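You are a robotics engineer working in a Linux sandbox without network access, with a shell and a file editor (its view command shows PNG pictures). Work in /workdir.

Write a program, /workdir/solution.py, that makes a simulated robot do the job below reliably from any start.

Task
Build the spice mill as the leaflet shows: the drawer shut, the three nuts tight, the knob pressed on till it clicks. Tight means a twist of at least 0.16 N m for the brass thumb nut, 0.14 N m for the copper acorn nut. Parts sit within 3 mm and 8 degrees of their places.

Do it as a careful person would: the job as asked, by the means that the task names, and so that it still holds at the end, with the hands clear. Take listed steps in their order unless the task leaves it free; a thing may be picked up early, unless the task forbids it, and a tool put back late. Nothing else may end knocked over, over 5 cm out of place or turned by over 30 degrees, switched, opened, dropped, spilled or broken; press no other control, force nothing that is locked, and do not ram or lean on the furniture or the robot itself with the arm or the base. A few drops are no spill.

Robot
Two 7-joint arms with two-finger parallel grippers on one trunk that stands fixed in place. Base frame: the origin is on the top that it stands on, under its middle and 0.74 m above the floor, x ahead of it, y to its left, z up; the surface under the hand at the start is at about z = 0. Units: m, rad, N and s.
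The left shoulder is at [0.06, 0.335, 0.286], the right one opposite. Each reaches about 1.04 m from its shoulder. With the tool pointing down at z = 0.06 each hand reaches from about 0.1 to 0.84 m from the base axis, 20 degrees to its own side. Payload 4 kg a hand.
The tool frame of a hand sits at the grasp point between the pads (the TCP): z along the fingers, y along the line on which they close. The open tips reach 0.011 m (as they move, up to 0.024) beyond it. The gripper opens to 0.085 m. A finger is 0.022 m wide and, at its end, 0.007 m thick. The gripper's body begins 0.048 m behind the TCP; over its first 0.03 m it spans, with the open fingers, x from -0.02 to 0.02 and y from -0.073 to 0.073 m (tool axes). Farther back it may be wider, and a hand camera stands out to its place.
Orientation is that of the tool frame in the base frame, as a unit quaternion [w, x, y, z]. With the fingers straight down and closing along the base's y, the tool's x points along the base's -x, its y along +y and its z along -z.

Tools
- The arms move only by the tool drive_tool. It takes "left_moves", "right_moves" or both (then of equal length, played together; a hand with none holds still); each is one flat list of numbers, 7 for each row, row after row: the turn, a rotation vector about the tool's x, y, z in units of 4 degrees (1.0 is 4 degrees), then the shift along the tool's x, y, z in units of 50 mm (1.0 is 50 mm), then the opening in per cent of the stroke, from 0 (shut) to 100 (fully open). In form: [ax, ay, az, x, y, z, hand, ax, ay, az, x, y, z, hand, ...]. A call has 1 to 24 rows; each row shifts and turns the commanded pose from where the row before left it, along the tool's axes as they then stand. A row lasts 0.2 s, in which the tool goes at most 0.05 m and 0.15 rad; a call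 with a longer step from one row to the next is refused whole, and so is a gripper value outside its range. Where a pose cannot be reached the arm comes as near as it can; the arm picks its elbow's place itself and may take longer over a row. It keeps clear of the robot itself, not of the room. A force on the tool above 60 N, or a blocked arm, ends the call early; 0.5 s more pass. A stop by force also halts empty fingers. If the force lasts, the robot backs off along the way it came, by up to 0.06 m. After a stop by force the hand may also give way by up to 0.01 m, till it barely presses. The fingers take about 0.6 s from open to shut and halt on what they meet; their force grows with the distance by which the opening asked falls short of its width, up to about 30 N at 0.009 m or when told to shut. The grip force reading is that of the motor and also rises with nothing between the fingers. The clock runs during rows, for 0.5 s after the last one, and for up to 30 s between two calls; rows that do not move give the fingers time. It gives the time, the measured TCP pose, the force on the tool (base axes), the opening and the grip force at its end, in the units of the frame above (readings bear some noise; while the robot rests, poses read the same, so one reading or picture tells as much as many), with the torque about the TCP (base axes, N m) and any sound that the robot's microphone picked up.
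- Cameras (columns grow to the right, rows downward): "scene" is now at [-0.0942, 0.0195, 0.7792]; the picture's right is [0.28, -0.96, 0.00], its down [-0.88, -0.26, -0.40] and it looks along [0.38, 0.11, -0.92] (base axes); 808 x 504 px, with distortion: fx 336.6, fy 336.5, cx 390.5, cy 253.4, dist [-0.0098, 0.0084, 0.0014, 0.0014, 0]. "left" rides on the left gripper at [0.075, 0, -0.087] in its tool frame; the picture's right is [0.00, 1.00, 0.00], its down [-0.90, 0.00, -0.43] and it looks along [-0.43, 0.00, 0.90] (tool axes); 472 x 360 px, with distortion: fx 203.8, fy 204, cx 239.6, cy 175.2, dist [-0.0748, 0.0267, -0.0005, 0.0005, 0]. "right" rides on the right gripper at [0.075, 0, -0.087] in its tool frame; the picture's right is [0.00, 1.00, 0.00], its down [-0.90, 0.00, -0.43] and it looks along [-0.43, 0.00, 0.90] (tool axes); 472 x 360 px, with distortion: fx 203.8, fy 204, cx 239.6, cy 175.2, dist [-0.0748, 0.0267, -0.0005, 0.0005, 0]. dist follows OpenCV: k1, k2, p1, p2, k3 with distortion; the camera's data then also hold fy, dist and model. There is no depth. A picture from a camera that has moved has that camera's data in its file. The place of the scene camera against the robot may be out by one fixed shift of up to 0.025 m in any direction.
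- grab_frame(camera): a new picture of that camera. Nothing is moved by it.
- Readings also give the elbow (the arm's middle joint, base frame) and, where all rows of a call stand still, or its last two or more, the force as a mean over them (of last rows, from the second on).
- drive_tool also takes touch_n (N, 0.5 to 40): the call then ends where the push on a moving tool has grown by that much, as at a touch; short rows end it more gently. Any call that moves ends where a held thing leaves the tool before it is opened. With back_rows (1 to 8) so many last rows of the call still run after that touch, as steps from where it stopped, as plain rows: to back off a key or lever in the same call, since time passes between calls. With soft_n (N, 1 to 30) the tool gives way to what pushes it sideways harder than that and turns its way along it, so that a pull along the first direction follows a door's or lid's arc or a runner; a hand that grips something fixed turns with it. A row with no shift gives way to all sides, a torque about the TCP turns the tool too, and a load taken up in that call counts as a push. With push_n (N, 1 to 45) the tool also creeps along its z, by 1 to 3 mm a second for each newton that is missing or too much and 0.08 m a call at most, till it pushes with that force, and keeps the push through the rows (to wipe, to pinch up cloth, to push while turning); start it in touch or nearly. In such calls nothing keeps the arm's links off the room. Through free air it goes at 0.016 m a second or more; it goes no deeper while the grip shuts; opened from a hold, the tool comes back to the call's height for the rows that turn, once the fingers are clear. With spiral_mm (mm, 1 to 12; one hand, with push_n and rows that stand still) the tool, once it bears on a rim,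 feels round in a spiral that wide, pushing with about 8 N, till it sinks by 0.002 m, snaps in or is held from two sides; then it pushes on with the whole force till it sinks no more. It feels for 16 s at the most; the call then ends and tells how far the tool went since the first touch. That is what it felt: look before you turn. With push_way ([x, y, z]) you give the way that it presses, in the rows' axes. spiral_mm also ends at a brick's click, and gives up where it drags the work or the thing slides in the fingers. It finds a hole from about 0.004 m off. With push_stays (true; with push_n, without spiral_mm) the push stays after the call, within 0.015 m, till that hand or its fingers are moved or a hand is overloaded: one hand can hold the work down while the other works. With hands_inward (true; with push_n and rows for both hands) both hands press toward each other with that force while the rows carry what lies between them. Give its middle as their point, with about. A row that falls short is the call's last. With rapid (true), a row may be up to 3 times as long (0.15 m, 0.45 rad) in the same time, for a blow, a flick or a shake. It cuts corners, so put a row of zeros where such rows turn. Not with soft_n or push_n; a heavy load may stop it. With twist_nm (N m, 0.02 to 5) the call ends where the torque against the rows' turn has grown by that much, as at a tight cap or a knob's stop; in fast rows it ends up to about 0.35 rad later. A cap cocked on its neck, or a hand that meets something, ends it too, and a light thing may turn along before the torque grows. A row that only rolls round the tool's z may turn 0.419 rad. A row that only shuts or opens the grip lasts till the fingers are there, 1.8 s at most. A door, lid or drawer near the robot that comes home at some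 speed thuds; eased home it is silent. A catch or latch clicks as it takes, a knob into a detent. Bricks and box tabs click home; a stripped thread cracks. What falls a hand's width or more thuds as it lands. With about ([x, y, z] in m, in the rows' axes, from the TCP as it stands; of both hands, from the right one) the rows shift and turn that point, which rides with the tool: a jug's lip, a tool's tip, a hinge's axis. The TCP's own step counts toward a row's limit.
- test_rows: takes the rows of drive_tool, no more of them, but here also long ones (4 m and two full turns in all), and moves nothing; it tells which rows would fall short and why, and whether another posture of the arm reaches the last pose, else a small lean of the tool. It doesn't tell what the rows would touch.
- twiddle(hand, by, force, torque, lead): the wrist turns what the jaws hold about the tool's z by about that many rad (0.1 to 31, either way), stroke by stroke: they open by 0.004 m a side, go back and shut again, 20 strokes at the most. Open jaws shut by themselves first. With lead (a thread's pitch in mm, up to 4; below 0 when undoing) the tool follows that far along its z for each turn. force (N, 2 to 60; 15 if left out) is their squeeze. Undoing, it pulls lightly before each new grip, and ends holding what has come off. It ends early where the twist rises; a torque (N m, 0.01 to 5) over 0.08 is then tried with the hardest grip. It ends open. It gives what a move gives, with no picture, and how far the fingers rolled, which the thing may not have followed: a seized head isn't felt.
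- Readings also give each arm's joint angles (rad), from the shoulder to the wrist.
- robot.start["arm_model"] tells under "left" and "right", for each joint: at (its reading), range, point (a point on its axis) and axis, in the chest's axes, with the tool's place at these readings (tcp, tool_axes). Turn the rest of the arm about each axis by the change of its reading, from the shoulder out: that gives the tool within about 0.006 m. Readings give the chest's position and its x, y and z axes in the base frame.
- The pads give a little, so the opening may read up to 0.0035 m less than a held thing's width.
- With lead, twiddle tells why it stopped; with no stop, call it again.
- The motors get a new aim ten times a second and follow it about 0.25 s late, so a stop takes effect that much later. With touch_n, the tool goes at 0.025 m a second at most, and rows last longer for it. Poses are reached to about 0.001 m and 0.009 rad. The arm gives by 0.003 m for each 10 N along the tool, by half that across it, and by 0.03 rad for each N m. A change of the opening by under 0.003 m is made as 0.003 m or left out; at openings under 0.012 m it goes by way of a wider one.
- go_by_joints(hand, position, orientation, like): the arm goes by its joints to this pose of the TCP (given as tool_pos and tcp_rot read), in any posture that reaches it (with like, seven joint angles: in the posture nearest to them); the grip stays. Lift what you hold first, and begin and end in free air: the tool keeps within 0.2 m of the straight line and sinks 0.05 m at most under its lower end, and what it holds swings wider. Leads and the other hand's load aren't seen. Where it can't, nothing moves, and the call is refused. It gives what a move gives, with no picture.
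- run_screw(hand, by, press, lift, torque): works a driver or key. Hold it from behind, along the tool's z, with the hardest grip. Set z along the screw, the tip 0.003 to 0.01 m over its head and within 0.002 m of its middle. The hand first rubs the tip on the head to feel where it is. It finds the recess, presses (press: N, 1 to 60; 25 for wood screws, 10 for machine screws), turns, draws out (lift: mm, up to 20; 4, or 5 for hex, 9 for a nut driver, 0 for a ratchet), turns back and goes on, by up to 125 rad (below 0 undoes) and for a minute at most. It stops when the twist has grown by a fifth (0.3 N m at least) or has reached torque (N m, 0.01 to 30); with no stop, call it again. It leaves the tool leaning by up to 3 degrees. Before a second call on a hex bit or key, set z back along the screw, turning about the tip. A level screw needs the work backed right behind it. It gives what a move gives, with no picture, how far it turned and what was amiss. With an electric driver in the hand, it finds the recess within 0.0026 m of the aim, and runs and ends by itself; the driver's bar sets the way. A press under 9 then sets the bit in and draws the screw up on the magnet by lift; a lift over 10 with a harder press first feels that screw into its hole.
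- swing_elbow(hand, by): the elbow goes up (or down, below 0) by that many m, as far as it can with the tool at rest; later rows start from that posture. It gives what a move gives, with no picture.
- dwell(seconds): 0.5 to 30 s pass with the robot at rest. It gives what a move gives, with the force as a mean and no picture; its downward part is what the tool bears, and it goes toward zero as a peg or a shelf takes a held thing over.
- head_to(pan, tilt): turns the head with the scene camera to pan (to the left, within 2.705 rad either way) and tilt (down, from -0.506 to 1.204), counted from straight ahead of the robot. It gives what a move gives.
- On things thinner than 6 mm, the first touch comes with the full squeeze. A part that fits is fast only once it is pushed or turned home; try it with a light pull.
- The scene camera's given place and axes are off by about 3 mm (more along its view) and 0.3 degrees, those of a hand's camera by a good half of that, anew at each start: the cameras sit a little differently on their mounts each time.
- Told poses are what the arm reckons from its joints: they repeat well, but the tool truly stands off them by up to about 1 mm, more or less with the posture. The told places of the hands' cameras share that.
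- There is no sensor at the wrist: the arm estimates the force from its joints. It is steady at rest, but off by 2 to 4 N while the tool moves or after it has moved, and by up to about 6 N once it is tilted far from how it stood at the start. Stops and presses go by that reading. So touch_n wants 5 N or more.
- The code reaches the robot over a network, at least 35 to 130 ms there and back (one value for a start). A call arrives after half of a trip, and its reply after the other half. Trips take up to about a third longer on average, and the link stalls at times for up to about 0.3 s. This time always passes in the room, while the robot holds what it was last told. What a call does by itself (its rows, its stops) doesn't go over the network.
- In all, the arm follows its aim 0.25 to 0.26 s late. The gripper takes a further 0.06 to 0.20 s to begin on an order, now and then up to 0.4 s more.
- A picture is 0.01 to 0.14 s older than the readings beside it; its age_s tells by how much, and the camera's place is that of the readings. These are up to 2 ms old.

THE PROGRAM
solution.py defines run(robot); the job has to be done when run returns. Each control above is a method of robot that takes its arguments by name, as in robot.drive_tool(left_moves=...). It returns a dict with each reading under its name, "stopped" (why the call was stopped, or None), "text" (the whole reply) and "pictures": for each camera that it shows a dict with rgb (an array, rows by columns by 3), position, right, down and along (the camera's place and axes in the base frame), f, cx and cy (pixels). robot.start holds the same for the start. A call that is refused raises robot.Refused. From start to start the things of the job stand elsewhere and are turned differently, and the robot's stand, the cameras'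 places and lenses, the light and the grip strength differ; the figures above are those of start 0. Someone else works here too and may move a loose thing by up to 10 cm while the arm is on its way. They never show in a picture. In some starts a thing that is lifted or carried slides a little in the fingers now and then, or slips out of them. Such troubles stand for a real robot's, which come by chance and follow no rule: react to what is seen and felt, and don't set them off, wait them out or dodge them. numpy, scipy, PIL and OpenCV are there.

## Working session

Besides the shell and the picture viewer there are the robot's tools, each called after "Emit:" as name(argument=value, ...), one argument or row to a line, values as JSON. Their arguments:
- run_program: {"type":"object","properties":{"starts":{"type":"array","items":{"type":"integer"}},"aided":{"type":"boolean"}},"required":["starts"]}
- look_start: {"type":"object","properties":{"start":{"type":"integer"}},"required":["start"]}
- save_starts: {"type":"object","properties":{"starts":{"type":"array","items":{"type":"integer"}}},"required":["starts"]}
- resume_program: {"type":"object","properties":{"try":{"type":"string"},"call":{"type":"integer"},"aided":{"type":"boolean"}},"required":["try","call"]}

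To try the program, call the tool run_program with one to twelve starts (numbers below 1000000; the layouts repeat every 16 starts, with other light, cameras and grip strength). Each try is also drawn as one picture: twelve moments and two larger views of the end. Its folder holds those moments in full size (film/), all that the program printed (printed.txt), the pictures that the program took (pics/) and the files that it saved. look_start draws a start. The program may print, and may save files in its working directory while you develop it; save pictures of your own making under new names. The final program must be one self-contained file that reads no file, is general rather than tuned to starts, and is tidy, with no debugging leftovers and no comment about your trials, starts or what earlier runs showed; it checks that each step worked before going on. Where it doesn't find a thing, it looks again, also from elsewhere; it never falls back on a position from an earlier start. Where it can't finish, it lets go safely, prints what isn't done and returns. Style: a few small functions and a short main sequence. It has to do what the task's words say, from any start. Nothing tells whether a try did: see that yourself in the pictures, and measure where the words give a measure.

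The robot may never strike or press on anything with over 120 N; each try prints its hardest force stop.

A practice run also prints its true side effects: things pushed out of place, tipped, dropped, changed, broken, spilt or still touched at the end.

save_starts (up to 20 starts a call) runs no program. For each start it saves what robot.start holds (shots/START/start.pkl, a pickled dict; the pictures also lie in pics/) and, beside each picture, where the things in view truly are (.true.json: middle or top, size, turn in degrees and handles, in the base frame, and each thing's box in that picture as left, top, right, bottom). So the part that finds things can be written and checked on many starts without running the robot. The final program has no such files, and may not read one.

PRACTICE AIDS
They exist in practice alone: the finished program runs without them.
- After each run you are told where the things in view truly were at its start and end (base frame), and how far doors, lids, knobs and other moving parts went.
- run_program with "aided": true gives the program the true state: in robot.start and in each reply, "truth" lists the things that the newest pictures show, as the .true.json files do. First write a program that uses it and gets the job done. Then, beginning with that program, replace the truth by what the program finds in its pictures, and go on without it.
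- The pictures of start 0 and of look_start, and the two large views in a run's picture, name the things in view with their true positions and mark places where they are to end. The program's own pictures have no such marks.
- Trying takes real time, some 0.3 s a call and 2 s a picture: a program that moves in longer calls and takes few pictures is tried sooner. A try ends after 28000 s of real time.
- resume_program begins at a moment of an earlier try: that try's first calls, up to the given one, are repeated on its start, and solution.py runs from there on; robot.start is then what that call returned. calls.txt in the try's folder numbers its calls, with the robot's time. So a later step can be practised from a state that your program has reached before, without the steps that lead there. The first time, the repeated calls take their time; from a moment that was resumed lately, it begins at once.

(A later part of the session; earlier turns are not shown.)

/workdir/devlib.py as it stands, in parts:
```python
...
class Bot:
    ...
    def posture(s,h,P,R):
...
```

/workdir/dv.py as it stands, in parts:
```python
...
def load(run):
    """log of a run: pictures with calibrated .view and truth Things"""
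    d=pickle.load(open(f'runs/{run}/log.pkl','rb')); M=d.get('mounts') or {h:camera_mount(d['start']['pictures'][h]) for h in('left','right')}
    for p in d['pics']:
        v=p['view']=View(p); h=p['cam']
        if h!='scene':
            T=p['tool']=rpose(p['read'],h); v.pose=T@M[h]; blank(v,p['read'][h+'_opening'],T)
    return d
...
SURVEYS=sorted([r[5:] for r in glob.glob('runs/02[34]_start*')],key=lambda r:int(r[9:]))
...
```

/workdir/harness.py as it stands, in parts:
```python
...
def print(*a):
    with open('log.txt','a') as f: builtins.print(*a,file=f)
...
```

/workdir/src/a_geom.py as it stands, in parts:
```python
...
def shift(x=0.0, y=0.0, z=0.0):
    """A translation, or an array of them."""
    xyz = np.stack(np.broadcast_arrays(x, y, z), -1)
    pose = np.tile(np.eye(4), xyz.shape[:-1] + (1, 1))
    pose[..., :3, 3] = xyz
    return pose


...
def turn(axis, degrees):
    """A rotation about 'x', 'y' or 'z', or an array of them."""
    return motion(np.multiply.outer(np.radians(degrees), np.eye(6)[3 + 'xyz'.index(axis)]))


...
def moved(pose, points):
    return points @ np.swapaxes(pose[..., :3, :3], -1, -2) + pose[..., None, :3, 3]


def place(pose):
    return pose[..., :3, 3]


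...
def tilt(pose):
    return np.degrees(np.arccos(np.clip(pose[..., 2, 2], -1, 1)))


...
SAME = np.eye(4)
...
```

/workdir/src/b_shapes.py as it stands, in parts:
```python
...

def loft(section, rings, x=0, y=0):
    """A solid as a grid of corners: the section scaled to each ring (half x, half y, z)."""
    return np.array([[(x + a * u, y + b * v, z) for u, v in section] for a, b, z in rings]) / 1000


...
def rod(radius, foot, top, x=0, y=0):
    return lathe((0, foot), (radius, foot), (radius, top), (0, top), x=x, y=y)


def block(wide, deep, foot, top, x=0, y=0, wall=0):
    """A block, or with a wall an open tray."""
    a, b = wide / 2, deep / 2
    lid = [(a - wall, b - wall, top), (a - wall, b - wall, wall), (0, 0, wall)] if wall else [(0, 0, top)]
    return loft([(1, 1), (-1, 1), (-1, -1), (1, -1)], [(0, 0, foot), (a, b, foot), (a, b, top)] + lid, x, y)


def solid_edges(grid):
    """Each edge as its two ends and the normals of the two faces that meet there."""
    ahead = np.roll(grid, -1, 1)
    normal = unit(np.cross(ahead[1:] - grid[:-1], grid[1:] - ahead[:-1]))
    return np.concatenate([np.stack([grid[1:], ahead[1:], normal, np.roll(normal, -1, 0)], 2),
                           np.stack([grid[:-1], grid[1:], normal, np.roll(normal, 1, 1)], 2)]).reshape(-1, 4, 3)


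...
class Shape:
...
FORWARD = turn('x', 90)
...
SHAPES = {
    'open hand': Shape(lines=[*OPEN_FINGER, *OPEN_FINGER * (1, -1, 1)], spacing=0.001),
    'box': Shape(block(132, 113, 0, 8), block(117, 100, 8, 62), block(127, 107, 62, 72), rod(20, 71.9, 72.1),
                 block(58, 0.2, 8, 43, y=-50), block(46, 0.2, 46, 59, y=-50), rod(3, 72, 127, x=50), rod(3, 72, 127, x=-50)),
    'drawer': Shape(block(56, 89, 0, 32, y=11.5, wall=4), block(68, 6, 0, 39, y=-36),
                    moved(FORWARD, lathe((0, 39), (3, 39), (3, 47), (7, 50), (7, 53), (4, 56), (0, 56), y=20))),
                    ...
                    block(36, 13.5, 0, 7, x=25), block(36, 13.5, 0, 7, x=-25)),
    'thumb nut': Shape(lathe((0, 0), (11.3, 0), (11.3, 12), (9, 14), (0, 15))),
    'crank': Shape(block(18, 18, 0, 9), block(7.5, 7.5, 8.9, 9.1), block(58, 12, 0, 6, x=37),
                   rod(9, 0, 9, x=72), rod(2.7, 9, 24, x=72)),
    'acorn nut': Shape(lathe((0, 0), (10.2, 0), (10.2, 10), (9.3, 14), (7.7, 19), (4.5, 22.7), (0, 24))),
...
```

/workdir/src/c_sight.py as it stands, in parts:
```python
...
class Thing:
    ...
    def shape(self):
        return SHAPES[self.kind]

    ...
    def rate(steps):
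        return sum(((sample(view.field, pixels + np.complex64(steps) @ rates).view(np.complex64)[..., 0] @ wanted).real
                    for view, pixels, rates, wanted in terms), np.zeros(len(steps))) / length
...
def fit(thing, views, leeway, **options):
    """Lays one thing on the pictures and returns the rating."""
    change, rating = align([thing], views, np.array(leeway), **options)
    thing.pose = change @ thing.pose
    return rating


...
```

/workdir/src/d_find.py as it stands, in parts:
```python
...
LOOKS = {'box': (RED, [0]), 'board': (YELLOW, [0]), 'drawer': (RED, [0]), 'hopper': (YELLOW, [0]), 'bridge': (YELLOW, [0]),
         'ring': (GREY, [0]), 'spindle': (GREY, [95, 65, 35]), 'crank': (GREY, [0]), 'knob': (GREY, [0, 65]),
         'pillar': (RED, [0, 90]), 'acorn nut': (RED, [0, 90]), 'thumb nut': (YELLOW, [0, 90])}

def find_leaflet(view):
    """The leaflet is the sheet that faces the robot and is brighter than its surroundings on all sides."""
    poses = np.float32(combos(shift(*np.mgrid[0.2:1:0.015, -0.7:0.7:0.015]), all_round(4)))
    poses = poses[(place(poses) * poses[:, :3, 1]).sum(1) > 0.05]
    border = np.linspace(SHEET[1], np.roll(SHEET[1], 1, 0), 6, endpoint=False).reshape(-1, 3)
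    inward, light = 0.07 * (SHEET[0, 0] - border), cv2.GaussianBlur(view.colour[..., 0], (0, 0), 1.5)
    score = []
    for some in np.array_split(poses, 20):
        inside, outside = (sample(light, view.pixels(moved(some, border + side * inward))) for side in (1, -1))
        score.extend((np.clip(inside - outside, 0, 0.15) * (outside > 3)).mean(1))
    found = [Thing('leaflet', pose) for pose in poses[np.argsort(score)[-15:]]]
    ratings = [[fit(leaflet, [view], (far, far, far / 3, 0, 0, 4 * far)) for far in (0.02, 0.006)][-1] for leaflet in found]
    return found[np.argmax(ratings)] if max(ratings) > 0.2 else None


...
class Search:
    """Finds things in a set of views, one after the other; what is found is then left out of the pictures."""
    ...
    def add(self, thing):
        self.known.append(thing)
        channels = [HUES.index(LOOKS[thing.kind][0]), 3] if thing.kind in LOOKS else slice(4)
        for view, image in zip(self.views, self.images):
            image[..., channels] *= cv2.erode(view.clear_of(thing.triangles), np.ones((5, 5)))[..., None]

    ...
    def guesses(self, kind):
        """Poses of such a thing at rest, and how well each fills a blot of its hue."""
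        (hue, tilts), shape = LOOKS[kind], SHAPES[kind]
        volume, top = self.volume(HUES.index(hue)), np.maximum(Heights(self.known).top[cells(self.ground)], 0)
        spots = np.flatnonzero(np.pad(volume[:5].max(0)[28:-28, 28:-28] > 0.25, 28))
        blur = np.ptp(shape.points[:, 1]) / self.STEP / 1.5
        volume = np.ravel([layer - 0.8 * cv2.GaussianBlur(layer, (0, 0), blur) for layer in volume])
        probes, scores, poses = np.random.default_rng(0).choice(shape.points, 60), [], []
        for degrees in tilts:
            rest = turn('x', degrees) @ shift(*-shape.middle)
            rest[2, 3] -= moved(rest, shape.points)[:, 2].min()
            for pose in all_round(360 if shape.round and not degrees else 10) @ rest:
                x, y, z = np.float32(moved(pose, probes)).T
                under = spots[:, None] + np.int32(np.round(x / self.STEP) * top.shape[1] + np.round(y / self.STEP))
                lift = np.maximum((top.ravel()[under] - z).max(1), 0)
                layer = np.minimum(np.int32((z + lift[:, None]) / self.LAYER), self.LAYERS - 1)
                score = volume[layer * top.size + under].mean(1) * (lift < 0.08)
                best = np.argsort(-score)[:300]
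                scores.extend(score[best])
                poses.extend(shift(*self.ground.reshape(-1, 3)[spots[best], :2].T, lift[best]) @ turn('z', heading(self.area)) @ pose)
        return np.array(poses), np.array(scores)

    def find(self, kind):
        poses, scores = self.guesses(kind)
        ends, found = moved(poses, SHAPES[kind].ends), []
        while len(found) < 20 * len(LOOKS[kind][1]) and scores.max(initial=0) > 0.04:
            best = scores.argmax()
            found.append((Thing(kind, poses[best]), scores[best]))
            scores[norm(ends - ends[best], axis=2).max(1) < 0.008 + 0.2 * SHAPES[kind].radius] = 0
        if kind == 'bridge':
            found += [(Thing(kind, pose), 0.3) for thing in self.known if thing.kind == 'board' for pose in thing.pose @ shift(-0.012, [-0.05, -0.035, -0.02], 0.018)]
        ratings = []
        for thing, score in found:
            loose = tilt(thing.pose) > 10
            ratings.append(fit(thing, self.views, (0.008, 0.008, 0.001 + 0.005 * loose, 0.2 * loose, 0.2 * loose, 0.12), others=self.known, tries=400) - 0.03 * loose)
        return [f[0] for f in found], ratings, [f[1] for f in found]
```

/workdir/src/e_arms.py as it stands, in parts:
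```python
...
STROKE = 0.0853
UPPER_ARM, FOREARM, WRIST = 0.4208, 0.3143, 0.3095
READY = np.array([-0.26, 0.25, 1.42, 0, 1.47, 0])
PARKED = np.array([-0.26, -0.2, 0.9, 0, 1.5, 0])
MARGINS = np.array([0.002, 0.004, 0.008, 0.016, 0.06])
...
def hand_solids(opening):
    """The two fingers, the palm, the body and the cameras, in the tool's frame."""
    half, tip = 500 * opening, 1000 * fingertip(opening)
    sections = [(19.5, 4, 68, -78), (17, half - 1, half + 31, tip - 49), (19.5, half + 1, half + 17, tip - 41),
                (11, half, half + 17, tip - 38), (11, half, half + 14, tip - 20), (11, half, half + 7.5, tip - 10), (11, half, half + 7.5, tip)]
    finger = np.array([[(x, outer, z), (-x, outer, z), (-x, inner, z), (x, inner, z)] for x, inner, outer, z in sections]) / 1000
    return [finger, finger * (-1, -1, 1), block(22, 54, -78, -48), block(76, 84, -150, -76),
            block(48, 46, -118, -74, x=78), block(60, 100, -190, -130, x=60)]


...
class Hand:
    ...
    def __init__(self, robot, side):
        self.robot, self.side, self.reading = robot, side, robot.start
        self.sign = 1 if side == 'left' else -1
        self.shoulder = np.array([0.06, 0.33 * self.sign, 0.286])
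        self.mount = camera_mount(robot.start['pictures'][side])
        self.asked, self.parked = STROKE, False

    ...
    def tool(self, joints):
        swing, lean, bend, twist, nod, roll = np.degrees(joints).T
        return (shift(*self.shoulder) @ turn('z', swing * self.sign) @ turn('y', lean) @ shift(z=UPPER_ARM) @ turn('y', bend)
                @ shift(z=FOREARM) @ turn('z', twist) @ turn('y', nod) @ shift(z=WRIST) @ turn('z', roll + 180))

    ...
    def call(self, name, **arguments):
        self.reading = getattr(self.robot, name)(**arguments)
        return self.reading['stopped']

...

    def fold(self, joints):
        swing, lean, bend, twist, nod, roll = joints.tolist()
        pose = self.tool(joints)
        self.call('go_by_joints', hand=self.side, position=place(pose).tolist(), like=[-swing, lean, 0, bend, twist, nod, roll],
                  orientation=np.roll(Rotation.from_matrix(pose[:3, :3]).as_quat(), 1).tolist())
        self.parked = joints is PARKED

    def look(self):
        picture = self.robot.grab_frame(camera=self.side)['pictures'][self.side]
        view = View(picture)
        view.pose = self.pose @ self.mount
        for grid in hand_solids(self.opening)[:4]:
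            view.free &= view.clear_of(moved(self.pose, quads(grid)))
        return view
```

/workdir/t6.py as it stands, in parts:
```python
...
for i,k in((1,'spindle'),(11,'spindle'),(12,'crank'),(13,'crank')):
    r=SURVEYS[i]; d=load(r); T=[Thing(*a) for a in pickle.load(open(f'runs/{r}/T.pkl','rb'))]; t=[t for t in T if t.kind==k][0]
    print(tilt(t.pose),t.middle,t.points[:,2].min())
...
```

View /workdir/v/a.png

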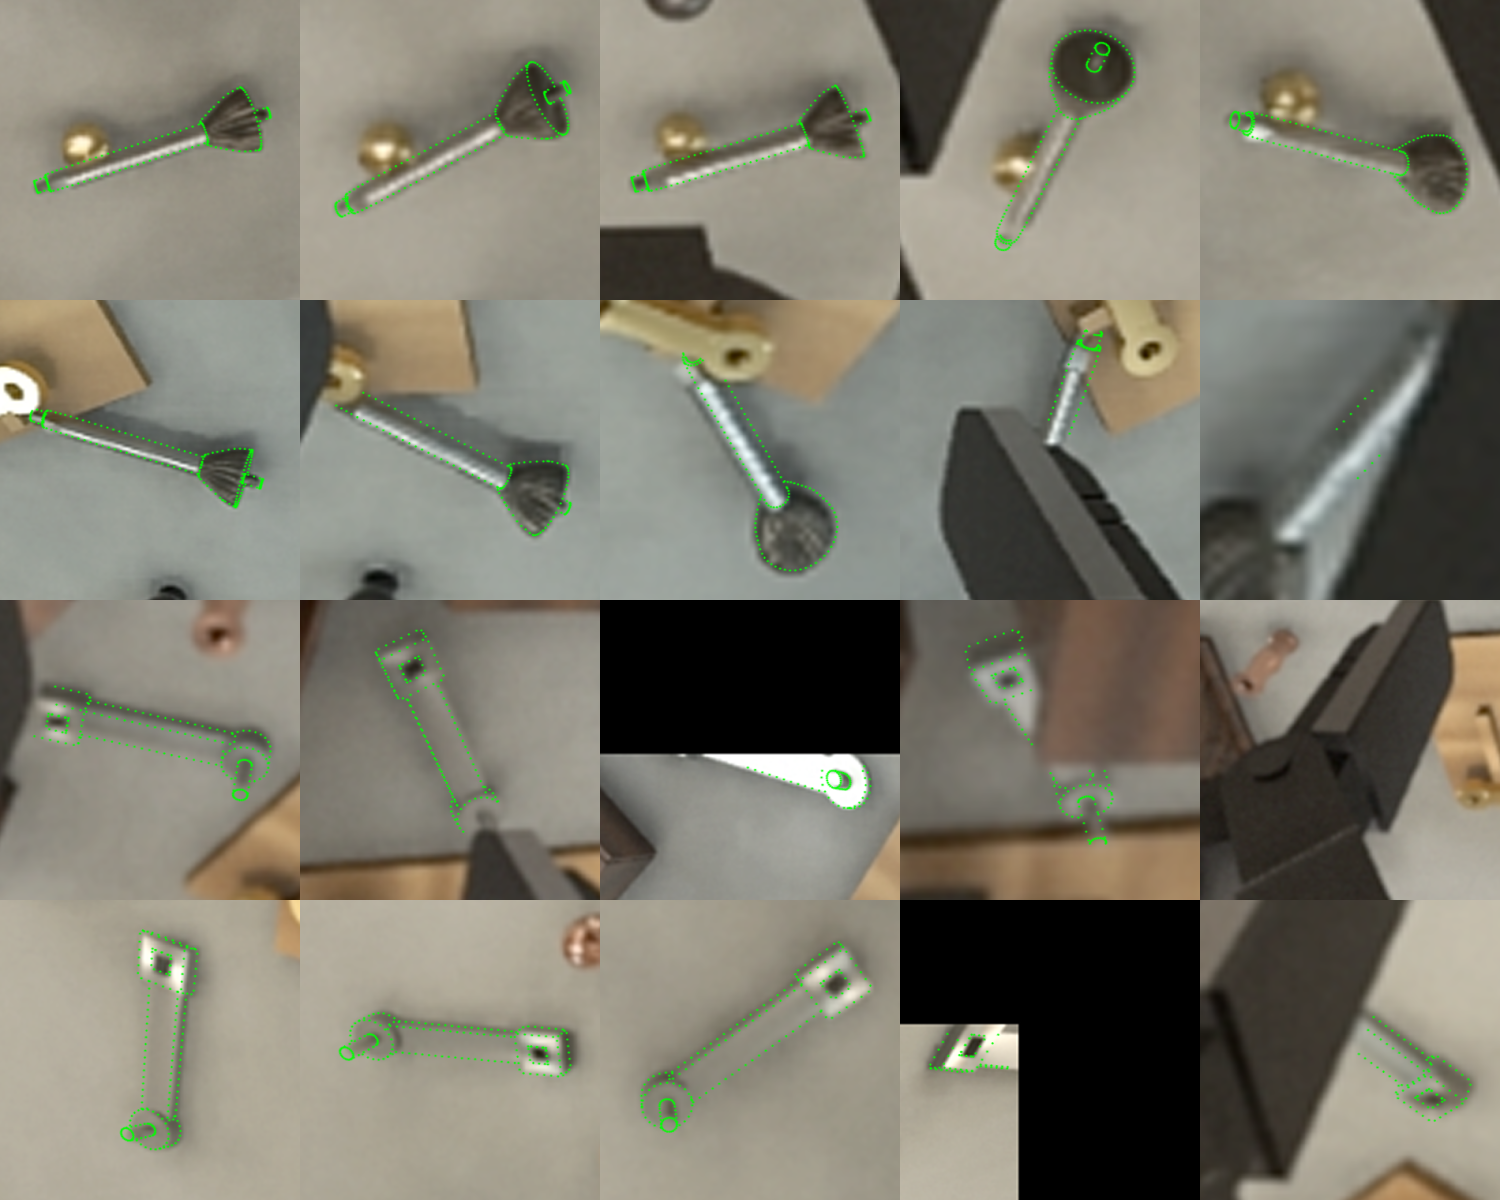

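```bash
cd /workdir; python - <<'E'
s=open('src/d_find.py').read()
c=s.index('    def find(self')
s=s[:c]+'''    def rate(self, thing, tries):
        loose = tilt(thing.pose) > 10
        leeway = (0.008, 0.008, 0.0005 + 0.005 * loose, 0.2 * loose, 0.2 * loose, 0.12)
        return fit(thing, self.views, leeway, others=self.known, tries=tries) - 0.04 * (loose and not LOOKS[thing.kind][1][0])

    def find(self, kind):
        """The thing of that kind whose edges fit best, or None."""
        poses, scores = self.guesses(kind)
        ends, found = moved(poses, SHAPES[kind].ends), []
        while len(found) < 16 * len(LOOKS[kind][1]) and scores.max(initial=0) > 0.08:
            best = scores.argmax()
            found.append(Thing(kind, poses[best]))
            scores[norm(ends - ends[best], axis=2).max(1) < 0.008 + 0.15 * SHAPES[kind].radius] = 0
        found += [Thing(kind, pose) for thing in self.known if (kind, thing.kind) == ('bridge', 'board') for pose in thing.pose @ ON_RAILS]
        found = sorted(found, key=lambda thing: self.rate(thing, 400))[-6:]
        ratings = [self.rate(thing, 3000) for thing in found]
        if max(ratings, default=0) > 0.15:
            self.add(found[np.argmax(ratings)])
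            return self.known[-1]


'''
s=s.replace("[95, 65, 35]","[97, 85, 60, 35]").replace("return np.array(poses), np.array(scores)","return np.reshape(poses, (-1, 4, 4)), np.array(scores)")
s=s.replace("\n\n\ndef find_leaflet","\nON_RAILS = shift(-0.012, [-0.05, -0.035, -0.02], 0.018)\n\n\ndef find_leaflet")
open('src/d_find.py','w').write(s)

s=open('src/b_shapes.py').read()
s=s.replace('''def solid_edges''','''def square(wide, deep, z, y=0):
    return np.array([(u * wide / 2, y + v * deep / 2, z) for u, v in CORNERS + CORNERS[:1]])


def solid_edges''')
s=s.replace("loft([(1, 1), (-1, 1), (-1, -1), (1, -1)], ","loft(CORNERS, ").replace("def loft(","CORNERS = [(1, 1), (-1, 1), (-1, -1), (1, -1)]\n\n\ndef loft(")
s=s.replace(""" rod(20, 71.9, 72.1),
                 block(58, 0.2, 8, 43, y=-50), block(46, 0.2, 46, 59, y=-50), rod(3, 72, 127, x=50), rod(3, 72, 127, x=-50)),""",""" rod(20, 71.9, 72.1),
                 rod(3, 72, 127, x=50), rod(3, 72, 127, x=-50)),
    'box front': Shape(lines=[moved(FORWARD, square(58, 35, 50, y=25.5)), moved(FORWARD, square(46, 13, 50, y=52.5))]),""")
s=s.replace("""block(7.5, 7.5, 8.9, 9.1), block(58, 12, 0, 6, x=37),
                   rod(9, 0, 9, x=72), rod(2.7, 9, 24, x=72)),""","""block(58, 12, 0, 6, x=37), rod(9, 0, 9, x=72), rod(3, 9, 24, x=72),
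                   lines=3 * [square(7.5, 7.5, 9.2)]),""")
open('src/b_shapes.py','w').write(s)

s=open('src/e_arms.py').read()
s=s.replace("block(22, 54, -78, -48), block(76, 84, -150, -76),\n            ","loft(CORNERS, [(20, 27, -78), (20, 27, -56), (11, 27, -48), (0, 0, -48)]),\n            block(76, 84, -150, -76), ")
s=s.replace("READY = np.array([-0.26, 0.25, 1.42, 0, 1.47, 0])\nPARKED = np.array([-0.26, -0.2, 0.9, 0, 1.5, 0])","READY, PARKED = (0.25, 1.42, 0, 1.47, 0), (-0.2, 0.9, 0, 1.5, 0)")
a=s.index('    def fold'); b=s.index('    def look')
s=s[:a]+'''    def fold(self, posture):
        pose = self.tool([self.home, *posture])
        self.call('go_by_joints', hand=self.side, position=place(pose).tolist(), like=[-self.home, posture[0], 0, *posture[1:]],
                  orientation=np.roll(Rotation.from_matrix(pose[:3, :3]).as_quat(), 1).tolist())
        self.parked = posture is PARKED

'''+s[b:]
s=s.replace("self.asked, self.parked = STROKE, False","self.asked, self.parked, self.home, self.load = STROKE, False, 0.0, None")
open('src/e_arms.py','w').write(s)
E
cat > t7.py <<'E'
from dv import *
for r in [SURVEYS[int(i)] for i in sys.argv[1:]] or SURVEYS:
    d=load(r); T=[Thing(*a) for a in pickle.load(open(f'runs/{r}/T.pkl','rb'))]; V=[p['view'] for p in d['pics'][1:]]
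    known=[t for t in T if t.kind=='leaflet']+[Thing('robot',SAME)]; out=[]; t0=time.time(); S=Search(V,known,known[0].pose)
    for k in LOOKS:
        for n in range(1+(k in('pillar','thumb nut'))):
            f=S.find(k); e=moved(f.pose,f.shape.ends)
            e=min(norm(e-moved(t.pose@S,f.shape.ends),axis=1).max() for t in T if t.kind==k for S in([SAME,turn('z',180)] if k in('bridge','box') else [SAME]))
            if e>.003 or k in('spindle','crank'): out.append(f"{k} {e*1000:.0f} {S.rate(f,400):.2f}")
    print(r[9:],*out,round(time.time()-t0),'s',flush=True)
E
(python t7.py 0 1 2 3 4 5 6 > o1.txt &  python t7.py 7 8 9 10 11 12 13 > o2.txt; wait); cat o1.txt o2.txt; cat e1.py | head -30; grep -n "spiral" -A3 runs/017_start13/printed.txt | head -12 | cut -c1-400
```

```text
0 spindle 1 0.37 crank 0 0.33 16 s
1 spindle 1 0.32 crank 1 0.35 17 s
2 spindle 0 0.26 crank 1 0.32 16 s
3 spindle 1 0.30 crank 0 0.25 15 s
4 spindle 0 0.37 crank 0 0.30 15 s
5 spindle 3 0.33 crank 0 0.29 14 s
6 spindle 0 0.29 crank 0 0.31 15 s
7 spindle 6 0.30 crank 1 0.35 16 s
9 spindle 0 0.33 crank 0 0.37 15 s
11 spindle 1 0.38 crank 0 0.35 14 s
12 spindle 6 0.31 crank 0 0.33 14 s
13 spindle 1 0.29 crank 0 0.38 16 s
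14 spindle 0 0.33 crank 1 0.21 14 s
15 spindle 0 0.35 crank 1 0.27 pillar 278 0.16 13 s
def run(robot):
    b=Bot(robot); T=b.truth(); b.rest('right'); h='left'
    c=np.array(T['drawer'][0]['centre'])*[1,1,0]; Rd=rz(np.radians(T['drawer'][0]['yaw']))
    B=np.array(T['box'][0]['centre'])*[1,1,0]; Rb=rz(np.radians(T['box'][0]['yaw']))
    G=rz(-np.pi/2)@DOWN   # tool x along the drawer's +y
    g=c+Rd@[0,-0.02,0.03]
    b.jump(h,g+[0,0,0.2],Rd@G); print(b.fine(h,g,Rd@G)); b.grip(h,0); b.info(h,'drawer'); b.up(h,0.07); b.pic(h,'dr')
    b.go(h,B+Rb@[0,-0.14,0.07],Rb@G); print(b.fine(h,B+Rb@[0,-0.135,0.0395],Rb@G)); b.pic(h,'dr'); tprint(b.truth(),'drawer','box')
    b.go(h,B+Rb@[0,-0.076,0.0395],step=0.004,touch_n=6); b.info(h,'in'); tprint(b.truth(),'drawer','box')
    b.grip(h,100); b.up(h,0.09); b.go(h,B+Rb@[0,-0.135,0.09]); b.grip(h,0); b.up(h,0.04); tprint(b.truth(),'drawer','box')
    for y in(-0.095,-0.088,-0.085,-0.082,-0.079):
        b.go(h,B+Rb@[0,y,0.04],step=0.003,touch_n=8); b.info(h,'push'); tprint(b.truth(h),'drawer','box')
    b.go(h,B+Rb@[0,-0.1,0.04]); b.up(h,0.25); b.grip(h,100); b.rest(h); b.save()
2:spiral t 735.9 p [0.4519, 0.1031, 0.178] F [-1.1, 1.0, -0.3] M [-0.02, -0.17, -0.07] w 0.018 27.1 
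3-(["right joints allow a turn about the tool's z of: [4.887, -2.269]", 'the right tool went since the first touch: [-0.0003, 0.0027, -0.0076]', 'stopped in row 2 (right hand): it sank and bears again, or is held from two sides; the commanded pose is now the measured one'], 'stopped in row 2 (right hand): it sank and bears again, or is held from two sides; the commanded pose is now the measured on
4-   T crank [0.469, 0.067, 0.161] -63.0 3 [0.147, 0.175] 
5-   T spindle [0.452, 0.1, 0.102] -103.0 0 [0.046, 0.159] 
```

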